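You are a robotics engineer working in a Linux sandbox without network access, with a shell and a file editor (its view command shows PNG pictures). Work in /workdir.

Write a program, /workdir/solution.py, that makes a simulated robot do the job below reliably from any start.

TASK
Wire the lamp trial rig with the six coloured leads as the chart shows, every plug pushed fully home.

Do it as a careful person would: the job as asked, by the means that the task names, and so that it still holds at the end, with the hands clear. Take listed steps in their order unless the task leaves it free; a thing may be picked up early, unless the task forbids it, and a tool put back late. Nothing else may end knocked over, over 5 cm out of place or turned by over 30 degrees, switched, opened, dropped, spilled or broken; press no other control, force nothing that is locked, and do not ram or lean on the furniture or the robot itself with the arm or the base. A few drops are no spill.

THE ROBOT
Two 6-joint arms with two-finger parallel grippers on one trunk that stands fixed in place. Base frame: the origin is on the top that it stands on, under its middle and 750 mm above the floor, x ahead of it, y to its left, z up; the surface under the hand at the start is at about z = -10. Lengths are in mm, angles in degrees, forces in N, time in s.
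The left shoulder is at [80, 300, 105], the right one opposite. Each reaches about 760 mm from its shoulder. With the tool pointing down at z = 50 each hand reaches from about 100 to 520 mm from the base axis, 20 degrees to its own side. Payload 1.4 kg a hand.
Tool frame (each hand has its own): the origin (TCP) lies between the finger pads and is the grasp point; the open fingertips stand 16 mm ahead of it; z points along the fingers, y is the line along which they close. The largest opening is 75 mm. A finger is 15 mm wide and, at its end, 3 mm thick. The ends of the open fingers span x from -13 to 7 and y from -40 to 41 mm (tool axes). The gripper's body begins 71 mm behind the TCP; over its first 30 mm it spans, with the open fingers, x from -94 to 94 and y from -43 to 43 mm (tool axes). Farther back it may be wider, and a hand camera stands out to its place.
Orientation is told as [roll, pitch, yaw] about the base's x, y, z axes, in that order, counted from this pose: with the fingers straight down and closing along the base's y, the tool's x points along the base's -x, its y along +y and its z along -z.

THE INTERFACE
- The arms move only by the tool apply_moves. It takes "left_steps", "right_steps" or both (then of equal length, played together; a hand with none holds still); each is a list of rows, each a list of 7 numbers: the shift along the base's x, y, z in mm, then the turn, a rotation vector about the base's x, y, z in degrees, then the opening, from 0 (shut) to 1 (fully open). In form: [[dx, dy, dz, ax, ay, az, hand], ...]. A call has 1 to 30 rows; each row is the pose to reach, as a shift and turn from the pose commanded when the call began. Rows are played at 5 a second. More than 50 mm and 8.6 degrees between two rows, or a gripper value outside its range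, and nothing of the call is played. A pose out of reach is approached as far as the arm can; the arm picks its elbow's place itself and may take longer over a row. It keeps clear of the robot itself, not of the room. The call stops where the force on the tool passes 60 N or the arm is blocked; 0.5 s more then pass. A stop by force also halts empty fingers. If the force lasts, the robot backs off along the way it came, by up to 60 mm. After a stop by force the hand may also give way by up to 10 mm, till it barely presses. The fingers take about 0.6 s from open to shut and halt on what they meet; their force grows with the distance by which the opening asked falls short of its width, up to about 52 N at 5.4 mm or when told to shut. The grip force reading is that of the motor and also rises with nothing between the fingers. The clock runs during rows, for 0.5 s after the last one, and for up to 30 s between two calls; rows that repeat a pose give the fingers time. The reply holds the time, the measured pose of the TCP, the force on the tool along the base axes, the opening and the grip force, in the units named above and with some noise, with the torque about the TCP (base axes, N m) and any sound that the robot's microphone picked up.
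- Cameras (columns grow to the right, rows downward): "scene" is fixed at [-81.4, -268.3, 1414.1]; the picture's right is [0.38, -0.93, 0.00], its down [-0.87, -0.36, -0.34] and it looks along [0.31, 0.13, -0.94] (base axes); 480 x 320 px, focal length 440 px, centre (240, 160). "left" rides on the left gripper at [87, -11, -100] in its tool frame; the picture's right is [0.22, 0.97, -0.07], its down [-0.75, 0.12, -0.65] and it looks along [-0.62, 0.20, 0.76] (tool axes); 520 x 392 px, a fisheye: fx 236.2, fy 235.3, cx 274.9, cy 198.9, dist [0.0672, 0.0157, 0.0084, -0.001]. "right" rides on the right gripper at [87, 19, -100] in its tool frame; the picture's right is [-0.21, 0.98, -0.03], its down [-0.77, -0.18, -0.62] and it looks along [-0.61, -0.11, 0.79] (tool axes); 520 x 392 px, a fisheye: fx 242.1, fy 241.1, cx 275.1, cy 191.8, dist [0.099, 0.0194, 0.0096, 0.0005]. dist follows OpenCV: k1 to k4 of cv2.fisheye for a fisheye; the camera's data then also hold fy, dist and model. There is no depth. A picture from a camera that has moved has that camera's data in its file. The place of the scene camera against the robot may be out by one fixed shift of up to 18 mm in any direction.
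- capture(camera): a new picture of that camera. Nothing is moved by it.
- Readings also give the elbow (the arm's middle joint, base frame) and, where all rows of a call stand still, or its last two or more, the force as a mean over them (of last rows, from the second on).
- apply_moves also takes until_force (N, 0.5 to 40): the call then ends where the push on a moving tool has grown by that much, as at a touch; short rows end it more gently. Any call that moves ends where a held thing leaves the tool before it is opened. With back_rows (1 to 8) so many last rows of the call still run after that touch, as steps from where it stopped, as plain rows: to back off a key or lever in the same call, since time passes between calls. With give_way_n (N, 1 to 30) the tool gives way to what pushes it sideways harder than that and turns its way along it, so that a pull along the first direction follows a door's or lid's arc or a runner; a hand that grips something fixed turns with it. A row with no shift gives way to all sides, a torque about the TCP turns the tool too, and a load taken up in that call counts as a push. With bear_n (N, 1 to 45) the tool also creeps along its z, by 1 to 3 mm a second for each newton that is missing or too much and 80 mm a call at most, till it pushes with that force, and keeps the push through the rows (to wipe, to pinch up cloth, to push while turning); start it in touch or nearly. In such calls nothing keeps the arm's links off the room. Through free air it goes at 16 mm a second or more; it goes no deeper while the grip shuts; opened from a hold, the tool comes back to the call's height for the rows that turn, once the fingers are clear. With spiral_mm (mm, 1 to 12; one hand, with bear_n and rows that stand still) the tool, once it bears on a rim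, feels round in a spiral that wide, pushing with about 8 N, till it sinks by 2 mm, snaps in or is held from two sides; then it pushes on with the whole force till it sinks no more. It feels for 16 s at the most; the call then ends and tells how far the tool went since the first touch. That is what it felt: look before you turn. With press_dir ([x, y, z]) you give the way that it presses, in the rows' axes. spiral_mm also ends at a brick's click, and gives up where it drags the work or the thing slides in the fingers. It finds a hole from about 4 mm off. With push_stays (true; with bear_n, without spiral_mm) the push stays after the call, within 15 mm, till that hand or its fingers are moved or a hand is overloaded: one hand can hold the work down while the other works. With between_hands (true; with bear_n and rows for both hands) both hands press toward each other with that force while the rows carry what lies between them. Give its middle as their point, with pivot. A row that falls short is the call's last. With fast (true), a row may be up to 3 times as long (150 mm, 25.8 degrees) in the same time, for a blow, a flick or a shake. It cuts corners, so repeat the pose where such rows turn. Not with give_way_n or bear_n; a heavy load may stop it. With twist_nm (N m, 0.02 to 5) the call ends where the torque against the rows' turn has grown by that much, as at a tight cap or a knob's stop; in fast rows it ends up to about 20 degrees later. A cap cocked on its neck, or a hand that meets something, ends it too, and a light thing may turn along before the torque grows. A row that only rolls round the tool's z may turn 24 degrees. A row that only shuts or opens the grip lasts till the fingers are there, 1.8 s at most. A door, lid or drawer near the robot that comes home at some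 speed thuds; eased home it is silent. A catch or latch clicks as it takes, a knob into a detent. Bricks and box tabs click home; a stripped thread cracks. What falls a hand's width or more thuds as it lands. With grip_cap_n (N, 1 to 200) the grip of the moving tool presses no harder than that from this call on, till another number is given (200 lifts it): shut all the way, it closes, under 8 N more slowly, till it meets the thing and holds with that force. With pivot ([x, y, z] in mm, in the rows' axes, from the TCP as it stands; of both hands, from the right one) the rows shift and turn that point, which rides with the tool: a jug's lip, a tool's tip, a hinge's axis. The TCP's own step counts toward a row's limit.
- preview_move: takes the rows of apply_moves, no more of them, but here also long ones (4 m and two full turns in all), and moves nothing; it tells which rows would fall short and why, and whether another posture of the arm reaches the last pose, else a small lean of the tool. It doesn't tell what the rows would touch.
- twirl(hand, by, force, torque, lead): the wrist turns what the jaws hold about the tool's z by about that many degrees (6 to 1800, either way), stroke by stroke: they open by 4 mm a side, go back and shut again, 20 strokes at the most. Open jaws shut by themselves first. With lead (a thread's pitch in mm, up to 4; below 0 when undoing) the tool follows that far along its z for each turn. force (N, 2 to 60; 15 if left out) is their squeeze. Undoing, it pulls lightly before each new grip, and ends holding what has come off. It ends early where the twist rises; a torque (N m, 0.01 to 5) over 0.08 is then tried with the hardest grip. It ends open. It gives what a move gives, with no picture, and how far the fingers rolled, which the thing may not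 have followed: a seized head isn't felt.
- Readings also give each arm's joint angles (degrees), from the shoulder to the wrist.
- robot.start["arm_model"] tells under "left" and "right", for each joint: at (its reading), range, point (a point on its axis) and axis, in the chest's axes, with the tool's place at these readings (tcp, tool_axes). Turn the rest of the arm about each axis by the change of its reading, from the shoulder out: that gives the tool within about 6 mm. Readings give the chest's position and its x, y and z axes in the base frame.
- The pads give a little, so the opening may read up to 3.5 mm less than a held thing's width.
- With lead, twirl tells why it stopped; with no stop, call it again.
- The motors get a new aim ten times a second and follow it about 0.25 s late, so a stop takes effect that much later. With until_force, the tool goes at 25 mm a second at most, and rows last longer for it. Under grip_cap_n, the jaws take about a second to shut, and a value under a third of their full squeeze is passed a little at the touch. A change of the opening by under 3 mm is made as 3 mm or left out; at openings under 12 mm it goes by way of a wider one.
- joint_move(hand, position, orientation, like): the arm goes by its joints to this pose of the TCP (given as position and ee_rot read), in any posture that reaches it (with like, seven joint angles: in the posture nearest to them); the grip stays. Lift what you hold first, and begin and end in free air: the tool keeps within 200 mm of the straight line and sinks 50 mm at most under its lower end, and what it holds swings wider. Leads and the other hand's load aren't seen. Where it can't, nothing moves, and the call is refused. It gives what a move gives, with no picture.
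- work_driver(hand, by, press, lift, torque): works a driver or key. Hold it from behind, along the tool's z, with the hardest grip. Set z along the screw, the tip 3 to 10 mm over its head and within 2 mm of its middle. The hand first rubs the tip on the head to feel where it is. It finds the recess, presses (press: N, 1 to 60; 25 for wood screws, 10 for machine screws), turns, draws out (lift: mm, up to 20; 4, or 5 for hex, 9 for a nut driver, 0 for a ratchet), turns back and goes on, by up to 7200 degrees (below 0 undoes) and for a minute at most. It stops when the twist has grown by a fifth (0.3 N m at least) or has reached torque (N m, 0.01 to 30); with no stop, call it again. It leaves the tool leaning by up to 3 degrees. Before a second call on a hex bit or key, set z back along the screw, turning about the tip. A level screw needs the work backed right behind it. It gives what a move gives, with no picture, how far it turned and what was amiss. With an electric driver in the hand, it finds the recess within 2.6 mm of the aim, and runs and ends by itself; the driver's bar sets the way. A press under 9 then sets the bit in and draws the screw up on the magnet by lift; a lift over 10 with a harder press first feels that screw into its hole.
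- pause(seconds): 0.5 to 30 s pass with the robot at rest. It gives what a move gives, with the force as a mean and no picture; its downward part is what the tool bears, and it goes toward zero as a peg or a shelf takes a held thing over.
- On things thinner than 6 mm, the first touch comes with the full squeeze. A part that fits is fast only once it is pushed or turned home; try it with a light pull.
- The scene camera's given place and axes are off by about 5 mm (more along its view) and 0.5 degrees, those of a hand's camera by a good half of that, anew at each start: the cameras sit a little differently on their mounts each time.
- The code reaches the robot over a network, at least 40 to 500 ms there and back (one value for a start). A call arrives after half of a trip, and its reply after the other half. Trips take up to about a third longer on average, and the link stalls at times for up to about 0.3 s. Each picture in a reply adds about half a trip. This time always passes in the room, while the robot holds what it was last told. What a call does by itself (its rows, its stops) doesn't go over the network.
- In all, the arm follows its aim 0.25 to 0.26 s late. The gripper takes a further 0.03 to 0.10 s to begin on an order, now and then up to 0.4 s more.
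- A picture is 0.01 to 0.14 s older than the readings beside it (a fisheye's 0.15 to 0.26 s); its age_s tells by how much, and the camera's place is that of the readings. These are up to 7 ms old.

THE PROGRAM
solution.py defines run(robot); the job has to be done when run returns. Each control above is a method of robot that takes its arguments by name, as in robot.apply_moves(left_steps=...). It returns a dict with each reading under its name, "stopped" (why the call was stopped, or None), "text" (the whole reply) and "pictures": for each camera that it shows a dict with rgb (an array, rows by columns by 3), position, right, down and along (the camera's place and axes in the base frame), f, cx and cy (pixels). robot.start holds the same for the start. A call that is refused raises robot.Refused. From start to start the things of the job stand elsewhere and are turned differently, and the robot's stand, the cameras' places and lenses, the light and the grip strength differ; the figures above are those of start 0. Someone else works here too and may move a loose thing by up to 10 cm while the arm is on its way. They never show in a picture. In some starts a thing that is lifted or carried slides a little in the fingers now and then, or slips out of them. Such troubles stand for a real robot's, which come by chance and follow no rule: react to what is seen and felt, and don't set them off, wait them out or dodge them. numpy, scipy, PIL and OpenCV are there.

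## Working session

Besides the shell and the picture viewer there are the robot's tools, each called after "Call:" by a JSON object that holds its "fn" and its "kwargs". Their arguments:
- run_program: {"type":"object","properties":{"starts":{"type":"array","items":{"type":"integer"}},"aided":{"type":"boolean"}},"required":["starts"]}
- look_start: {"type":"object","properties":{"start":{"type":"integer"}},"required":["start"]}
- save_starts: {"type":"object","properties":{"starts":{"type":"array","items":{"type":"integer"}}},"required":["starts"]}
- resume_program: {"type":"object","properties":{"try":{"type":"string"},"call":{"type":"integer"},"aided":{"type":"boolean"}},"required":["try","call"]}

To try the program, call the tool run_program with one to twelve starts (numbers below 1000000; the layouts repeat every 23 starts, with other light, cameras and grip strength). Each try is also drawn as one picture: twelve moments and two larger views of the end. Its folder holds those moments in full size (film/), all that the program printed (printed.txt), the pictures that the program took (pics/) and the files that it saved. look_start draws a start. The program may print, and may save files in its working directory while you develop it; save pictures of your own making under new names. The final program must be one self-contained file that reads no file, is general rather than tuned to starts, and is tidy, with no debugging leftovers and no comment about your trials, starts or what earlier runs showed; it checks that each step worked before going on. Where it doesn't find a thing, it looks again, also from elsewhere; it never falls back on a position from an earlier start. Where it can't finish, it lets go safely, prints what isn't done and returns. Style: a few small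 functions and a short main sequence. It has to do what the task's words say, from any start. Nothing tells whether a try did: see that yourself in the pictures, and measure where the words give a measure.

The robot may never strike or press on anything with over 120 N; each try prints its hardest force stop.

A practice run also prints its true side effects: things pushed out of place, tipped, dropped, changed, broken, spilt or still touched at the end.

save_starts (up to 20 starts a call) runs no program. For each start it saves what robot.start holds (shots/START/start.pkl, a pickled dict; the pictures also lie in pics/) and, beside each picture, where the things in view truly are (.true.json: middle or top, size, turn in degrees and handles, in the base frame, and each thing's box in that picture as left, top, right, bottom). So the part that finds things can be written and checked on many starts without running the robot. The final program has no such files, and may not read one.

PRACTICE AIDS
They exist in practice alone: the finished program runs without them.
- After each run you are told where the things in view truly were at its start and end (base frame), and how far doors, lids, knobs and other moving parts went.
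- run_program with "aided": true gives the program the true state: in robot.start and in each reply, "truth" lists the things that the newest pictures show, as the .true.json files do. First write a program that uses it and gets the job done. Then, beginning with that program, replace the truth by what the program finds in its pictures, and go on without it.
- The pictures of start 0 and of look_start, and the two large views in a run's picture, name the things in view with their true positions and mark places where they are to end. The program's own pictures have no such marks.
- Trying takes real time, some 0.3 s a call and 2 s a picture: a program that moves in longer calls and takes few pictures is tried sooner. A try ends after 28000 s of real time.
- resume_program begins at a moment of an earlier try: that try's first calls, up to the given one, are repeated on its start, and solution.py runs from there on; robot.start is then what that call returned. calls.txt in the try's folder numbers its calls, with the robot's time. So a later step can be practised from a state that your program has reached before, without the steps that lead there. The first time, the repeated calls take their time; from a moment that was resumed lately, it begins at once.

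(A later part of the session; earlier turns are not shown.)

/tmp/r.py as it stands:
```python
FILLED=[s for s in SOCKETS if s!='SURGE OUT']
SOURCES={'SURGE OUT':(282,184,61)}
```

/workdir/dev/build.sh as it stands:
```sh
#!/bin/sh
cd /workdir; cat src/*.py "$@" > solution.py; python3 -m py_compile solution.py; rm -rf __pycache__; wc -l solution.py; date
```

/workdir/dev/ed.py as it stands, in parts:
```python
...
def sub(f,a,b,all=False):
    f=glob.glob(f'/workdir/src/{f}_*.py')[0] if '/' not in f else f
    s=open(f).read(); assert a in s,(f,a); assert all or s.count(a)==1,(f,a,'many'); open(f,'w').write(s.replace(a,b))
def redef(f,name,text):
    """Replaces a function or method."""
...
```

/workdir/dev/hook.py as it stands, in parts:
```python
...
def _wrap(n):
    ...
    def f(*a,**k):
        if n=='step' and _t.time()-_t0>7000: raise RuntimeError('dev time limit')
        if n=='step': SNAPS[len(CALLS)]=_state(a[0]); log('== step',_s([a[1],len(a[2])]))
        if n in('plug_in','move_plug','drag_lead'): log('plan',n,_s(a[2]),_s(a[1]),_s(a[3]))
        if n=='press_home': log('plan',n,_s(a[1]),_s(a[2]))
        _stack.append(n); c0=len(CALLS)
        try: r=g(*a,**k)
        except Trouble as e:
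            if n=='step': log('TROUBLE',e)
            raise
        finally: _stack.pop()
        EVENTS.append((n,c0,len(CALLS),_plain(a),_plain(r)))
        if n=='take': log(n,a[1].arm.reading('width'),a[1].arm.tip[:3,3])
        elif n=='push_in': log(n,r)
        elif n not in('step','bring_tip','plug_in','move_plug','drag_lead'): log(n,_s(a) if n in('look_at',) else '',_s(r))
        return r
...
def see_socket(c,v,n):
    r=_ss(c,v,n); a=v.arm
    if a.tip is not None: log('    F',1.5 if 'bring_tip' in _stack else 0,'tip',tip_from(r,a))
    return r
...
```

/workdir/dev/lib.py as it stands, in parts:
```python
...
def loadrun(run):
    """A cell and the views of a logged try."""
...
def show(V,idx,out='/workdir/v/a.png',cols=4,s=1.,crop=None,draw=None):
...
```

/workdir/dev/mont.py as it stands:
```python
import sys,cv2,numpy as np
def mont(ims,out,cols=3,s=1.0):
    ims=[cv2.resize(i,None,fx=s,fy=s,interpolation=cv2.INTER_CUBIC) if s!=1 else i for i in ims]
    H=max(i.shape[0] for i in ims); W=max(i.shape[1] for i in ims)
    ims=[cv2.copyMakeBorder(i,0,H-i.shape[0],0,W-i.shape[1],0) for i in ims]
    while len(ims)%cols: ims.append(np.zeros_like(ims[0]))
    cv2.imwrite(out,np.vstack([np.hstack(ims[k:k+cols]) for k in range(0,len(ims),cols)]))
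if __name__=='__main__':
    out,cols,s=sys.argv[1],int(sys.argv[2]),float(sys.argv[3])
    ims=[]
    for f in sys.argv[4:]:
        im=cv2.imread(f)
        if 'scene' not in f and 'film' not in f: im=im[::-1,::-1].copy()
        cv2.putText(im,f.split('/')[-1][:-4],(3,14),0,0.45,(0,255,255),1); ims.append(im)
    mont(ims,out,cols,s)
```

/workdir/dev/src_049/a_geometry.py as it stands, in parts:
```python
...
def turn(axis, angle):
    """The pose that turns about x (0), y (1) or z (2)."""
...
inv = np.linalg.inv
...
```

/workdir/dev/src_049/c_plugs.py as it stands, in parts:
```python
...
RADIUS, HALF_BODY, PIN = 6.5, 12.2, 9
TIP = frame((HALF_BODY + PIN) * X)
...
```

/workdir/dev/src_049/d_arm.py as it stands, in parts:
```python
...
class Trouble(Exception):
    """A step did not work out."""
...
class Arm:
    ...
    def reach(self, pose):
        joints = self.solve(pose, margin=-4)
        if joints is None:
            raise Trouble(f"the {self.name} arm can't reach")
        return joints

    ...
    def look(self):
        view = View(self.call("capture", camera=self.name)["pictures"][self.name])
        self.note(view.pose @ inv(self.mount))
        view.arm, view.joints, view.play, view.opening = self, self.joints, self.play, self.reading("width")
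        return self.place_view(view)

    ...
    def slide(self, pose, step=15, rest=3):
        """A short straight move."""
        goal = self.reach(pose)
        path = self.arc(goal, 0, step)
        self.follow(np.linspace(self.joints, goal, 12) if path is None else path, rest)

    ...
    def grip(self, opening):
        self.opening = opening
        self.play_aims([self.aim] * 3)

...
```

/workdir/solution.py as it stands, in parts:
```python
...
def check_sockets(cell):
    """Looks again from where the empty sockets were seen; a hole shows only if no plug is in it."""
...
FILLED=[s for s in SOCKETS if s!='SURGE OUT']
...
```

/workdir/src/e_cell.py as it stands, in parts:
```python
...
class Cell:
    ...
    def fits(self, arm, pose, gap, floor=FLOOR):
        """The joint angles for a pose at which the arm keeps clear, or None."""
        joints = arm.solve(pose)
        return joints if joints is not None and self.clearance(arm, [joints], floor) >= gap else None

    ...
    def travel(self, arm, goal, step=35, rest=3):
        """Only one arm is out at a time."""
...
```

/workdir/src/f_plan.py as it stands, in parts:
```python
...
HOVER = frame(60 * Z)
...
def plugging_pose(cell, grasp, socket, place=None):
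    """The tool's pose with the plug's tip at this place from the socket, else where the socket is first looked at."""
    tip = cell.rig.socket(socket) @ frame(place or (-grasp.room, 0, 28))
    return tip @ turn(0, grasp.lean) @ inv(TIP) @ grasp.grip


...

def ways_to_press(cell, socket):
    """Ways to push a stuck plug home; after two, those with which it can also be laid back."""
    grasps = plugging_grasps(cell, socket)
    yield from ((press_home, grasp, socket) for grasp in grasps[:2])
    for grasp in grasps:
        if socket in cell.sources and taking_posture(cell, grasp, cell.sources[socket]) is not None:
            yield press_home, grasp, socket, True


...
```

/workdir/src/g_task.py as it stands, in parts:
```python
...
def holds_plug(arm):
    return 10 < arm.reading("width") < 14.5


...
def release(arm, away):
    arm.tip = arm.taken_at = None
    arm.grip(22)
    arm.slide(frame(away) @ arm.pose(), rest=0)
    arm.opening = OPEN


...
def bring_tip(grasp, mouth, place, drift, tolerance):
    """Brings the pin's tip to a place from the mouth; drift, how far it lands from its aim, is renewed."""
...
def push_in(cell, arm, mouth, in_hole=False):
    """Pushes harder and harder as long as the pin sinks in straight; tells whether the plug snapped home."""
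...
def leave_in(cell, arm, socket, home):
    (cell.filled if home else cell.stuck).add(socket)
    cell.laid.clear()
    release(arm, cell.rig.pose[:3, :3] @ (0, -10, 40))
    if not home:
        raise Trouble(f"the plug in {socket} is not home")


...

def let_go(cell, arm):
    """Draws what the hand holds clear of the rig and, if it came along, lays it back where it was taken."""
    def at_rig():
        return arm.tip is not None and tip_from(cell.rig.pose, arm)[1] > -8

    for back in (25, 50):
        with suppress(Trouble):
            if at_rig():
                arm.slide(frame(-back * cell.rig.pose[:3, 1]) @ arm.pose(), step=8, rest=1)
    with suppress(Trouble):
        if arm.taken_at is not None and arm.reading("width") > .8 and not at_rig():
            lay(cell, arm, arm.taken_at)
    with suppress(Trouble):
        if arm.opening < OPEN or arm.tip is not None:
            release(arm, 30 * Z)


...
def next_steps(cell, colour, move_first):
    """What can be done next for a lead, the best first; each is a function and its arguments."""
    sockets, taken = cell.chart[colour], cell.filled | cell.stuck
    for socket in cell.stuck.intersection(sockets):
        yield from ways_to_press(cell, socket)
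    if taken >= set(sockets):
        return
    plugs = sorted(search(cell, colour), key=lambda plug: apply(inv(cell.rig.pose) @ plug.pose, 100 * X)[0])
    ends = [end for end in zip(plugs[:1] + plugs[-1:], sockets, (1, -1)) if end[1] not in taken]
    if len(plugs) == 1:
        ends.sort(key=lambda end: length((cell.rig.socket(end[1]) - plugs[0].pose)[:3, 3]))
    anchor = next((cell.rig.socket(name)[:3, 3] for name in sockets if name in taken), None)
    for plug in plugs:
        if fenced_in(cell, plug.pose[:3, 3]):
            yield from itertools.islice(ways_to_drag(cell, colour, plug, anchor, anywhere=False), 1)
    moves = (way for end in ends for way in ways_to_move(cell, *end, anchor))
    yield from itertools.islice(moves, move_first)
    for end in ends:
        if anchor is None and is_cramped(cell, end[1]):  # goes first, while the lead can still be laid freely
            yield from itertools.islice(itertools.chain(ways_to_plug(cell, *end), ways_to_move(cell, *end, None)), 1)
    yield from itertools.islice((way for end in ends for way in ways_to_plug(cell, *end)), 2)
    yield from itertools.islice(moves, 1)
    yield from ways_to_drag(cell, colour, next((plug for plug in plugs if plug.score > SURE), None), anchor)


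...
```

```bash
cd /workdir && grep -v "refusal\| R$\|look_at" runs/051_start7030/dev.txt | cut -c1-140 | tail -52; n=$(tail -1 runs/051_start7030/dev.txt | sed -E 's/.* v([0-9]+) .*/\1/'); cat > /tmp/t.py <<'E'
exec(open('dev/lib.py').read())
c,V,C=loadrun('051_start7030')
I=[i for i,v in enumerate(V) if i>24 and ('look_at' not in v.why or 'look_at' not in V[i-1].why)]
show(V,I[-16:],cols=4,s=.9)
E
python3 /tmp/t.py
```

```text
 228 1194 v55     F 1.5 tip [ 1.1  0.4 -4.2]
 229 1197 v55     F 1.5 tip [ 7.8 -0.6  0.3]
 230 1200 v55     F 1.5 tip [ 3.8  1.1 -1.7]
 231 1201 v55     F p tip [ 3.8  0.5 -1.7]
 232 1203 v55     F p tip [ 3.8  0.4 -1.7]
 233 1205 v55     F p tip [ 3.9  0.4 -1.5]
 234 1208 v55     F p tip [ 3.8  0.3 -1.6]
 235 1209 v55 EXTRA {'stopped in row 6 (left hand)': 'the arm was blocked; the commanded pose is now the measured one'} stopped in row 6 (le
 235 1209 v55     F p tip [ 4.7  0.  -0.5]
 236 1211 v55 EXTRA {'stopped in row 6 (left hand)': 'the arm was blocked; the commanded pose is now the measured one'} stopped in row 6 (le
 236 1211 v55     F p tip [ 6.3  0.7 -0.8]
 237 1213 v55 EXTRA {'stopped in row 6 (left hand)': 'the arm was blocked; the commanded pose is now the measured one'} stopped in row 6 (le
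 237 1213 v55     F p tip [11.7  1.   1.1]
 238 1214 v55 EXTRA {'stopped in row 6 (left hand)': 'the arm was blocked; the commanded pose is now the measured one'} stopped in row 6 (le
 238 1214 v55     F p tip [11.3  0.8 -0.1]
 238 1214 v55 push_in False
 238 1214 v55 TROUBLE something blocks the plug in SURGE OUT, so it is taken out
 246 1228 v55 lay  None
 246 1228 v55 let_go  None
 246 1228 v55 let_go  None
 246 1228 v55 == step [black 4]
 316    0 v62 plan drag_lead (254,132,2|90) left(t-0,l0)F (241,59,2|90)
 328 1287 v62 lay  None
 328 1287 v62 == step [black 0]
 349    0 v63 plan move_plug black(195,182,2|108) 0.85 left(t-0,l0)F (285,164,2|29)
 353 1306 v64 hover  black(196,182,2|109) 0.88
 353 1306 v64 way_back  None
 357 1312 v64 take 12.5 [20.9  0.   8.6]
 362 1321 v64 lay  None
 362 1321 v64 == step [black 0]
 369    0 v65 plan plug_in black(274,179,2|60) 0.82 left(t36,l0) SURGE OUT
 375 1334 v66 hover  black(275,182,2|61) 0.82
 376 1334 v66 way_back  [ -9.7 -17.5  -0. ]
 381 1342 v66 take 12.3 [-20.3   0.   25.9]
 385 1345 v68     F 0 tip [-26.8   4.7  23.3]
 386 1348 v68     F 1.5 tip [-11.7   0.7  -2.8]
 387 1348 v69 held(1.0,0.8,2)
 387 1348 v69     F 0 tip [-8.5 -1.9  0.8]
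 388 1352 v69     F 1.5 tip [ 1.8 -1.8  0.4]
 389 1355 v69     F 1.5 tip [1.8 0.  0. ]
 389 1355 v69     F p tip [1.8 0.  0. ]
 390 1356 v69     F p tip [ 2.9 -0.8  0.8]
 391 1359 v69     F p tip [ 4.5 -1.3  0.7]
 392 1361 v69     F p tip [ 6.  -1.8  0.5]
 393 1363 v69 EXTRA {'stopped in row 6 (left hand)': 'the arm was blocked; the commanded pose is now the measured one'} stopped in row 6 (le
 393 1363 v69     F p tip [ 8.  -0.1  1.3]
 394 1365 v69 EXTRA {'stopped in row 6 (left hand)': 'the arm was blocked; the commanded pose is now the measured one'} stopped in row 6 (le
 394 1365 v69     F p tip [9.5 0.4 0.9]
 395 1366 v69 EXTRA {'stopped in row 6 (left hand)': 'the arm was blocked; the commanded pose is now the measured one', 'heard': 'snap'} sto
 395 1366 v69 push_in True
 397 1369 v69 check_sockets  None
 400 1374 v69 end [] real 1064
```

View /workdir/v/a.png

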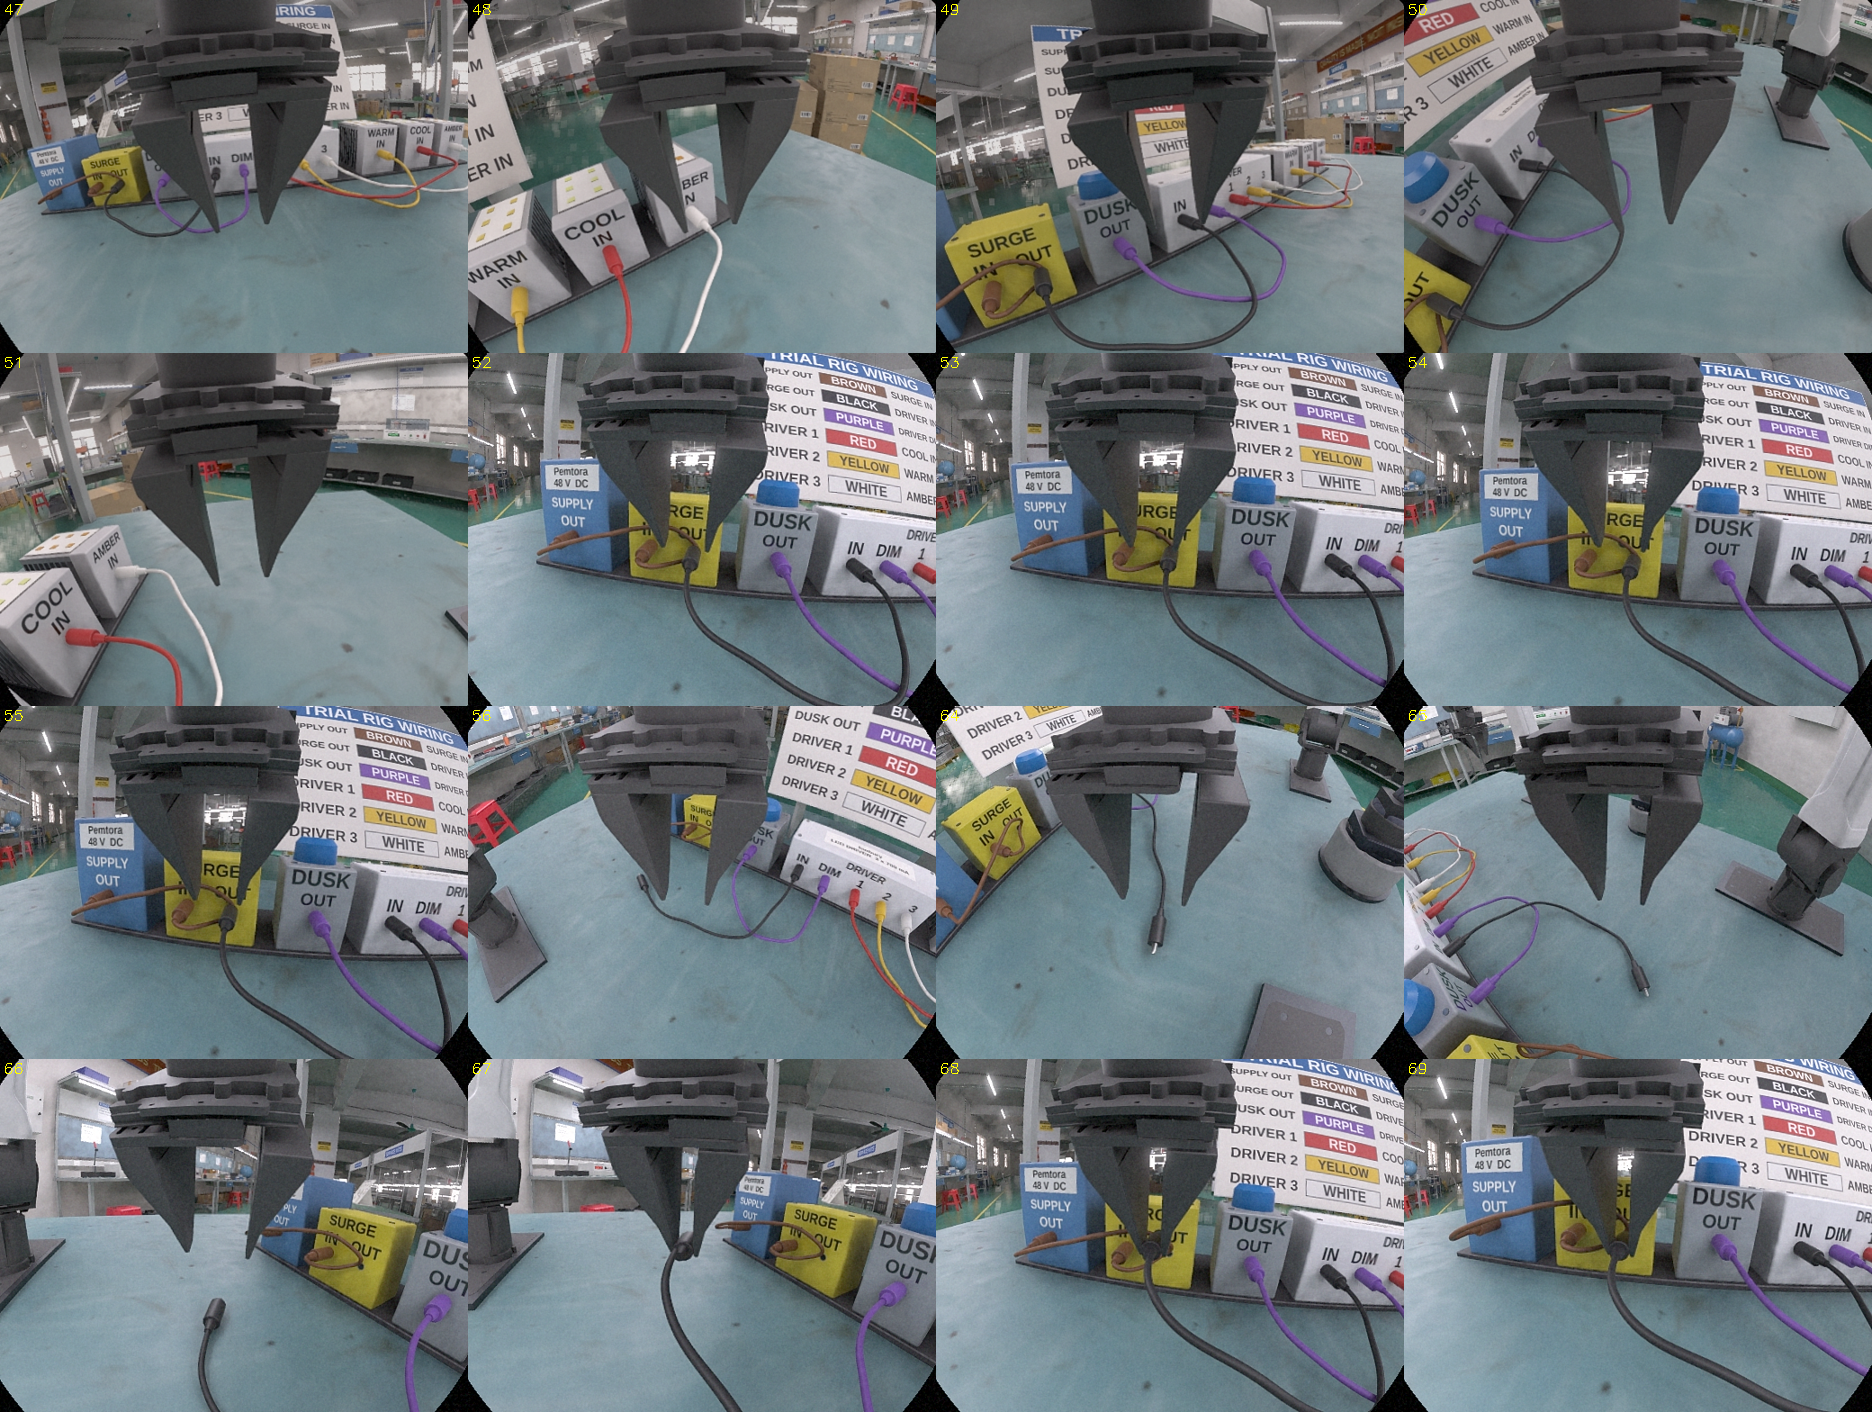

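```bash
cd /workdir && python3 - <<'E'
import sys; sys.path.insert(0,'dev')
from ed import *
if 'def clear_socket' not in open('src/g_task.py').read():
    redef('g','press_home','''def grip_at(cell, grasp, socket, depth):
    """Shuts the fingers where they would hold a plug whose pin is this deep in the socket; gives its mouth."""
    arm = grasp.arm
    cell.travel(arm, arm.reach(plugging_pose(cell, grasp, socket)))
    mouth = see_socket(cell, arm.look(), socket) @ turn(0, grasp.lean)
    arm.tip = inv(grasp.grip) @ TIP
    bring_tip(grasp, mouth, (depth, 0, -1), np.zeros(3), tolerance=2)
    arm.grip(0)
    cell.stuck.discard(socket)
    return mouth


def press_home(cell, grasp, socket):
    """Takes a new grip on a plug that is only part way in, and pushes again."""
    mouth = grip_at(cell, grasp, socket, PIN - 4)
    if not holds_plug(grasp.arm):
        raise Trouble(f"no plug is in {socket}")
    leave_in(cell, grasp.arm, socket, push_in(cell, grasp.arm, mouth, in_hole=True))


def clear_socket(cell, grasp, socket):
    """Lays a plug that won't go home back on the bench, and draws away any lead that was pinched under it."""
    grip_at(cell, grasp, socket, PIN - 4)
    grasp.arm.taken_at = cell.sources[socket] @ grasp.grip
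    let_go(cell, grasp.arm)
    grip_at(cell, grasp, socket, PIN + 3)
    for pose in (plugging_pose(cell, grasp, socket, (-back, 0, -3)) for back in (25, 50, 75, 100)):
        if cell.fits(grasp.arm, pose, gap=3, floor=15) is None:
            break
        grasp.arm.slide(pose, step=8, rest=0)
    release(grasp.arm, HOVER[:3, 3])
''')
    sub('f','yield press_home, grasp, socket, True','yield clear_socket, grasp, socket')
    sub('f','"""Ways to push a stuck plug home; after two, those with which it can also be laid back."""','"""Two ways to push a stuck plug home, then ways to take it out again."""')
    sub('f','def ways_to_press(','def ways_to_unstick('); sub('g','ways_to_press(','ways_to_unstick(')
E
dev/build.sh /tmp/r.py dev/hook.py
```

```text
1722 solution.py
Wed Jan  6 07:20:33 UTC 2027
```

Call:
{"fn": "resume_program", "kwargs": {"try": "049_start7030", "call": 625}}

```text
start 7030: the program ran to its end; ended at 1298 s after 291 calls; force stops 0; side effects: none; picture: runs/052_start7030/film.png
truly, at the start (base frame, mm): brown rig lead middle [317.0, 129.0, -3.0]; brown lead plug middle [329.0, 274.0, 1.0], turned -175.0 degrees; brown lead plug middle [307.0, -16.0, 1.0], turned -3.0 degrees; black rig lead middle [129.0, 112.0, -3.0]; black lead plug middle [130.0, 269.0, 1.0], turned 4.0 degrees; black lead plug middle [136.0, -43.0, 1.0], turned -163.0 degrees; purple rig lead middle [260.0, 182.0, -3.0]; purple lead plug middle [276.0, 327.0, 1.0], turned 162.0 degrees; purple lead plug middle [277.0, 38.0, 1.0], turned 8.0 degrees; red rig lead middle [244.0, -410.0, -3.0]; red lead plug middle [204.0, -213.0, 1.0], turned 6.0 degrees; red lead plug middle [324.0, -595.0, 1.0], turned -159.0 degrees; yellow rig lead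 middle [391.0, -302.0, -3.0]; yellow lead plug middle [367.0, -148.0, 1.0], turned -167.0 degrees; yellow lead plug middle [384.0, -453.0, 1.0], turned -26.0 degrees; white rig lead middle [290.0, -281.0, -3.0]
truly, at the end (base frame, mm): brown rig lead middle [383.0, 206.0, 49.0]; brown lead plug middle [401.0, 282.0, 37.0], turned -86.0 degrees; brown lead plug middle [404.0, 192.0, 37.0], turned 99.0 degrees; black rig lead middle [332.0, 63.0, 26.0]; black lead plug middle [404.0, 150.0, 37.0], turned -82.0 degrees; black lead plug middle [414.0, -4.0, 37.0], turned -93.0 degrees; purple rig lead middle [338.0, 6.0, 24.0]; purple lead plug middle [410.0, 74.0, 37.0], turned -70.0 degrees; purple lead plug middle [415.0, -45.0, 37.0], turned -89.0 degrees; red rig lead middle [346.0, -243.0, 28.0]; red lead plug middle [418.0, -93.0, 37.0], turned -87.0 degrees; red lead plug middle [431.0, -375.0, 38.0], turned -87.0 degrees; yellow rig lead middle [348.0, -219.0, 20.0]; yellow lead plug middle [420.0, -134.0, 37.0], turned 90.0 degrees; yellow lead plug middle [426.0, -283.0, 37.0], turned -89.0 degrees; white rig lead middle [351.0, -325.0, 22.0]
black lead: the plug in SURGE OUT is not home
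black lead: the plug in SURGE OUT is not home
black lead: the plug in SURGE OUT is not home
All twelve plugs are home.
```

```bash
cd /workdir && grep -v "refusal\| R$\|look_at" runs/052_start7030/dev.txt | cut -c1-100 | grep -A22 "step .black 3"; cat > /tmp/t.py <<'E'
exec(open('dev/lib.py').read())
c,V,C=loadrun(sys.argv[1])
I=[i for i,v in enumerate(V) if i>54 and ('look_at' not in v.why or 'look_at' not in V[i-1].why)]
k=V[56].call; print([(i+1,C[i][2].get('left_width')) for i in range(k,k+14)])
show(V,I[:6],cols=3,s=1.2)
E
python3 /tmp/t.py 052_start7030
```

```text
 223 1197 v54 == step [black 3]
 230 1203 v55     F 1.5 tip [ 0.3  0.3 -4.1]
 231 1206 v55     F 1.5 tip [ 6.8 -0.8 -0.7]
 232 1209 v55     F 1.5 tip [ 6.  -0.3 -1.2]
 240 1222 v55 lay  None
 240 1222 v55 let_go  None
 244 1229 v56     F 1.5 tip [10.7  0.6 -2.7]
 245 1232 v56     F 1.5 tip [10.2  0.2 -2.4]
 246 1235 v56     F 1.5 tip [11.   0.2 -2.1]
 253 1245 v56 == step [black 0]
 260    0 v57 plan plug_in black(277,194,2|66) 0.89 left(t36,l0) SURGE OUT
 264 1255 v58 hover  black(274,194,2|66) 0.85
 264 1255 v58 way_back  None
 268 1262 v58 take 12.3 [-20.9   0.   25.9]
 272 1265 v60     F 0 tip [-24.1   3.9  24.2]
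 273 1268 v60     F 1.5 tip [-11.    0.8  -2.6]
 274 1268 v61 held(1.5,0.2,1)
 274 1268 v61     F 0 tip [-9.1  0.2  0.2]
 275 1272 v61     F 1.5 tip [-2.   0.3 -3.2]
 276 1274 v61     F 1.5 tip [-0.2 -0.9  0.7]
 277 1278 v61     F 1.5 tip [ 1.  -0.8  1.8]
 278 1280 v61     F 1.5 tip [ 1.2 -0.4  1. ]
 278 1280 v61     F p tip [ 1.2 -0.4  1. ]
[(244, 27.3), (245, 27.3), (246, 27.3), (247, 0.0), (248, 0.0), (249, 0.0), (250, 0.0), (251, 0.0), (252, 22.0), (253, 22.0), (254, None), (255, None), (256, 27.0), (257, None)]
```

View /workdir/v/a.png

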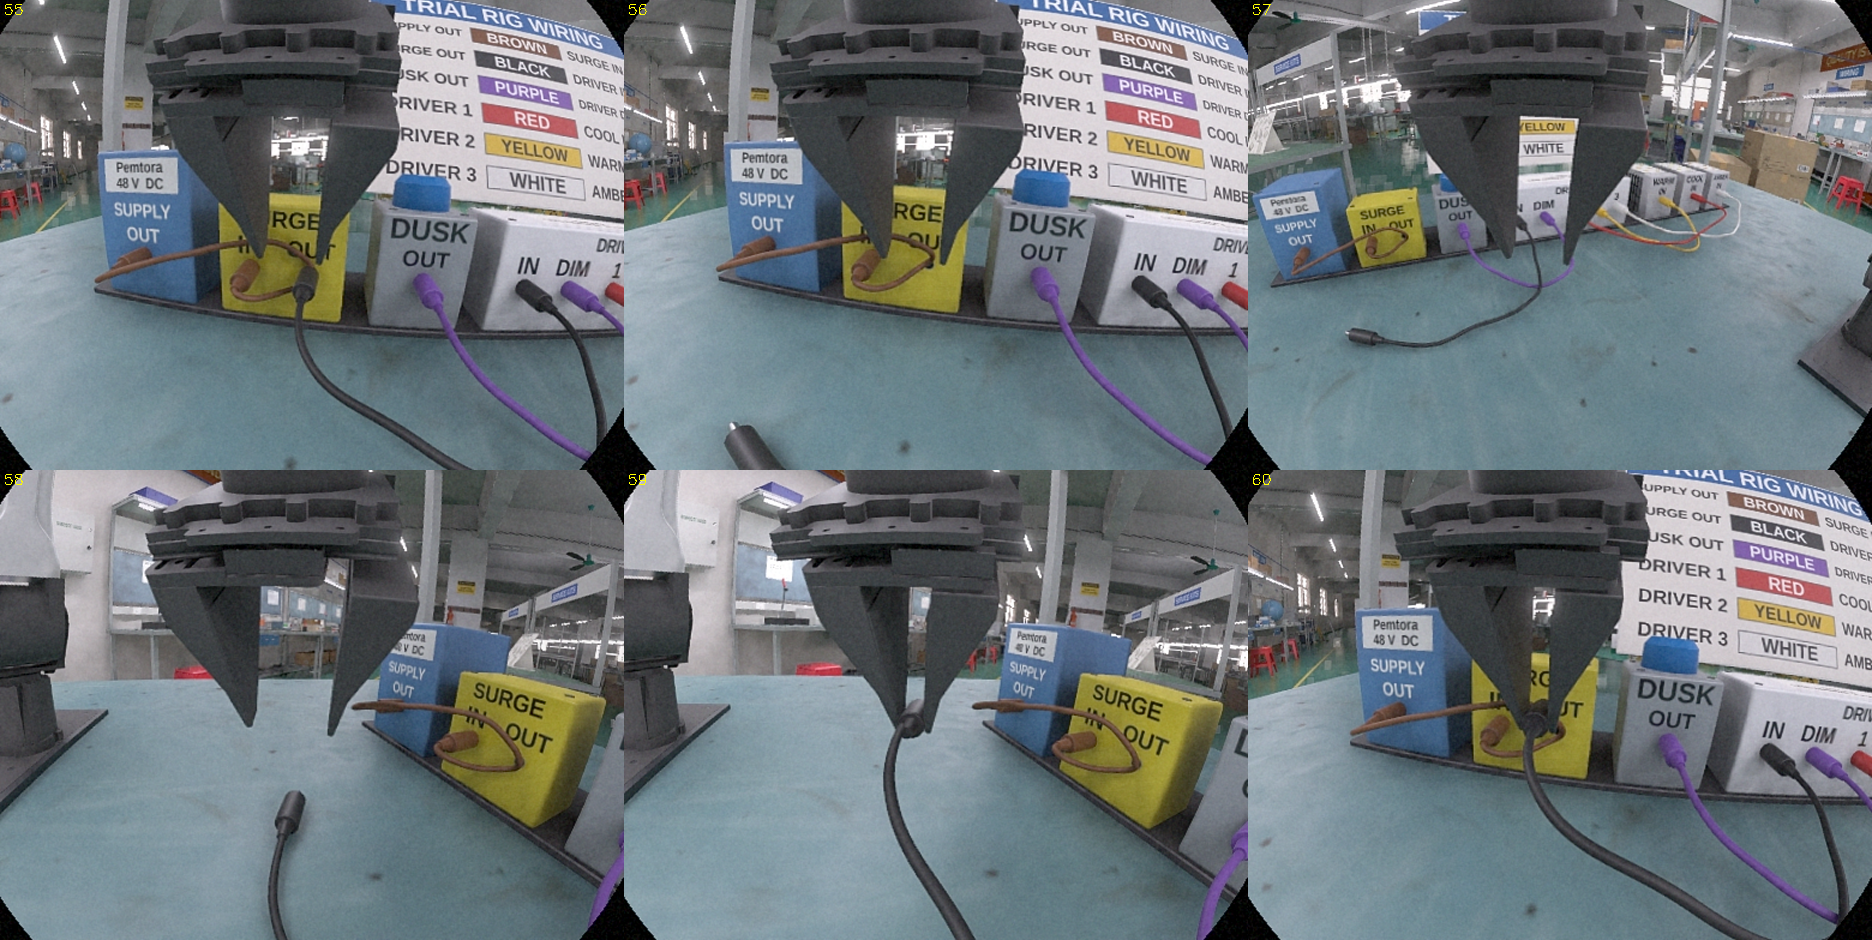

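```bash
cd /workdir && python3 - <<'E'
import sys,re; sys.path.insert(0,'dev')
from ed import *
t=open('src/g_task.py').read()
if 'def take_out' not in t:
    a,b=t.index('def grip_at('),t.index('def let_go(')
    t=t[:a]+'''def regrip(cell, grasp, socket):
    """Takes a new grip on a plug that is only part way in; gives the socket's mouth."""
    arm = grasp.arm
    cell.travel(arm, arm.reach(plugging_pose(cell, grasp, socket)))
    mouth = see_socket(cell, arm.look(), socket) @ turn(0, grasp.lean)
    arm.tip = inv(grasp.grip) @ TIP
    bring_tip(grasp, mouth, (PIN - 4, 0, -1), np.zeros(3), tolerance=2)
    arm.grip(0)
    cell.stuck.remove(socket)
    if not holds_plug(arm):
        raise Trouble(f"no plug is in {socket}")
    return mouth


def press_home(cell, grasp, socket):
    mouth = regrip(cell, grasp, socket)
    leave_in(cell, grasp.arm, socket, push_in(cell, grasp.arm, mouth, in_hole=True))


def take_out(cell, grasp, socket):
    """Lays a plug that won't go home back on the bench, for a fresh start."""
    regrip(cell, grasp, socket)
    grasp.arm.taken_at = cell.sources[socket] @ grasp.grip
    let_go(cell, grasp.arm)
    check_sockets(cell)


'''+t[b:]
    t=t.replace('All twelve plugs are home.','All twelve plugs snapped in.')
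    open('src/g_task.py','w').write(t)
    sub('f','yield clear_socket,','yield take_out,')
E
dev/build.sh; python3 dev/t_unused.py; awk 'length>120' solution.py; python3 -m pyflakes solution.py 2>&1 | head -3; rm -rf dev/src_053; cp -r src dev/src_053; diff -r dev/src_049 src | grep '^[<>]' | cut -c1-125
```

```text
1609 solution.py
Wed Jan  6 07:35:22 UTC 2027
unused ['_', '__init__', 'run']
longest [(20, 'plug_in'), (20, 'see_held'), (22, 'spot_rig'), (23, 'next_steps'), (23, 'ways_to_drag')]
python3.13: No module named pyflakes
>         self.sources = {}  # for each socket, where its plug was picked up
< def fenced_in(cell, spots):
> def fenced_in(cell, spots, spare=0):
<     return sum(in_bow(cell, colour, spots) * (cell.filled >= set(ends)) * 1 for colour, ends in cell.chart.items()) > 0
>     return np.any([in_bow(cell, colour, spots, spare) & (cell.filled >= set(ends))
>                    for colour, ends in cell.chart.items()], 0)
> 
> 
> def ways_to_unstick(cell, socket):
>     """Two ways to push a stuck plug home, then ways to take it out again."""
>     grasps = plugging_grasps(cell, socket)
>     yield from ((press_home, grasp, socket) for grasp in grasps[:2])
>     for grasp in grasps:
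>         if socket in cell.sources and taking_posture(cell, grasp, cell.sources[socket]) is not None:
>             yield take_out, grasp, socket
< def pick_up(arm, pose):
<     """Sets the fingers on the bench, shuts them and lifts."""
> def pick_up(arm, pose, back=None):
>     """Sets the fingers on the bench, shuts them and lifts; back is a shift to make while still low."""
>     if back is not None:
>         pose = frame(back) @ pose
>         arm.slide(frame(6 * Z) @ pose, step=8, rest=0)
> def way_back(cell, grasp, plug):
>     """The shift that draws a pin away from a wired lead, which it would otherwise lift, or None."""
>     if fenced_in(cell, (plug.pose @ TIP)[:3, 3], spare=35):
>         for back in np.outer((-30, -20, -10), plug.pose[:3, 0]):
>             if taking_posture(cell, grasp, frame(back) @ plug.pose, ask=True) is not None:
>                 return back
> 
> 
<     pick_up(arm, plug.pose @ grasp.grip)
>     pick_up(arm, plug.pose @ grasp.grip, way_back(cell, grasp, plug))
>             cell.sources[socket] = plug.pose
< def press_home(cell, grasp, socket):
<     """Takes a new grip on a plug that is only part way in, and pushes again."""
> def regrip(cell, grasp, socket):
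>     """Takes a new grip on a plug that is only part way in; gives the socket's mouth."""
<     leave_in(cell, arm, socket, push_in(cell, arm, mouth, in_hole=True))
>     return mouth
> 
> 
> def press_home(cell, grasp, socket):
>     mouth = regrip(cell, grasp, socket)
>     leave_in(cell, grasp.arm, socket, push_in(cell, grasp.arm, mouth, in_hole=True))
> 
> 
> def take_out(cell, grasp, socket):
>     """Lays a plug that won't go home back on the bench, for a fresh start."""
>     regrip(cell, grasp, socket)
>     grasp.arm.taken_at = cell.sources[socket] @ grasp.grip
>     let_go(cell, grasp.arm)
>     check_sockets(cell)
<         yield from ((press_home, grasp, socket) for grasp in plugging_grasps(cell, socket)[:3])
>         yield from ways_to_unstick(cell, socket)
<     print(f"Not done: no plug is home in {', '.join(missing)}." if missing else "All twelve plugs are home.")
>     print(f"Not done: no plug is home in {', '.join(missing)}." if missing else "All twelve plugs snapped in.")
```

```bash
cd /workdir && dev/build.sh /tmp/r.py dev/hook.py
```

```text
1716 solution.py
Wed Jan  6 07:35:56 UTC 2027
```

Call:
{"fn": "resume_program", "kwargs": {"try": "049_start7030", "call": 625}}

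```text
start 7030: the program ran to its end; ended at 1697 s after 664 calls; force stops 0; side effects: none; picture: runs/053_start7030/film.png
truly, at the start (base frame, mm): brown rig lead middle [317.0, 129.0, -3.0]; brown lead plug middle [329.0, 274.0, 1.0], turned -175.0 degrees; brown lead plug middle [307.0, -16.0, 1.0], turned -3.0 degrees; black rig lead middle [129.0, 112.0, -3.0]; black lead plug middle [130.0, 269.0, 1.0], turned 4.0 degrees; black lead plug middle [136.0, -43.0, 1.0], turned -163.0 degrees; purple rig lead middle [260.0, 182.0, -3.0]; purple lead plug middle [276.0, 327.0, 1.0], turned 162.0 degrees; purple lead plug middle [277.0, 38.0, 1.0], turned 8.0 degrees; red rig lead middle [244.0, -410.0, -3.0]; red lead plug middle [204.0, -213.0, 1.0], turned 6.0 degrees; red lead plug middle [324.0, -595.0, 1.0], turned -159.0 degrees; yellow rig lead middle [391.0, -302.0, -3.0]; yellow lead plug middle [367.0, -148.0, 1.0], turned -167.0 degrees; yellow lead plug middle [384.0, -453.0, 1.0], turned -26.0 degrees; white rig lead middle [290.0, -281.0, -3.0]
truly, at the end (base frame, mm): brown rig lead middle [382.0, 207.0, 47.0]; brown lead plug middle [401.0, 282.0, 37.0], turned -85.0 degrees; brown lead plug middle [404.0, 192.0, 37.0], turned 104.0 degrees; black rig lead middle [332.0, 65.0, 28.0]; black lead plug middle [404.0, 150.0, 36.0], turned -84.0 degrees; black lead plug middle [414.0, -4.0, 37.0], turned -93.0 degrees; purple rig lead middle [338.0, 6.0, 24.0]; purple lead plug middle [410.0, 74.0, 37.0], turned -68.0 degrees; purple lead plug middle [415.0, -45.0, 37.0], turned -89.0 degrees; red rig lead middle [346.0, -243.0, 28.0]; red lead plug middle [418.0, -93.0, 37.0], turned -87.0 degrees; red lead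 plug middle [431.0, -375.0, 38.0], turned -87.0 degrees; yellow rig lead middle [348.0, -219.0, 20.0]; yellow lead plug middle [420.0, -134.0, 37.0], turned 90.0 degrees; yellow lead plug middle [426.0, -283.0, 37.0], turned -89.0 degrees; white rig lead middle [351.0, -325.0, 22.0]
black lead: the plug in SURGE OUT is not home
black lead: the plug in SURGE OUT is not home
black lead: the plug in SURGE OUT is not home
black lead: the plug in SURGE OUT is not home
black lead: the plug in SURGE OUT is not home
black lead: the plug in SURGE OUT is not home
black lead: the lead was not gripped
black lead: the lead was not gripped
All twelve plugs snapped in.
```

```bash
cd /workdir && dev/build.sh; grep -c "_pk\|FILLED" solution.py
```

```text
1609 solution.py
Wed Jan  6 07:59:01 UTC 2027
0
```

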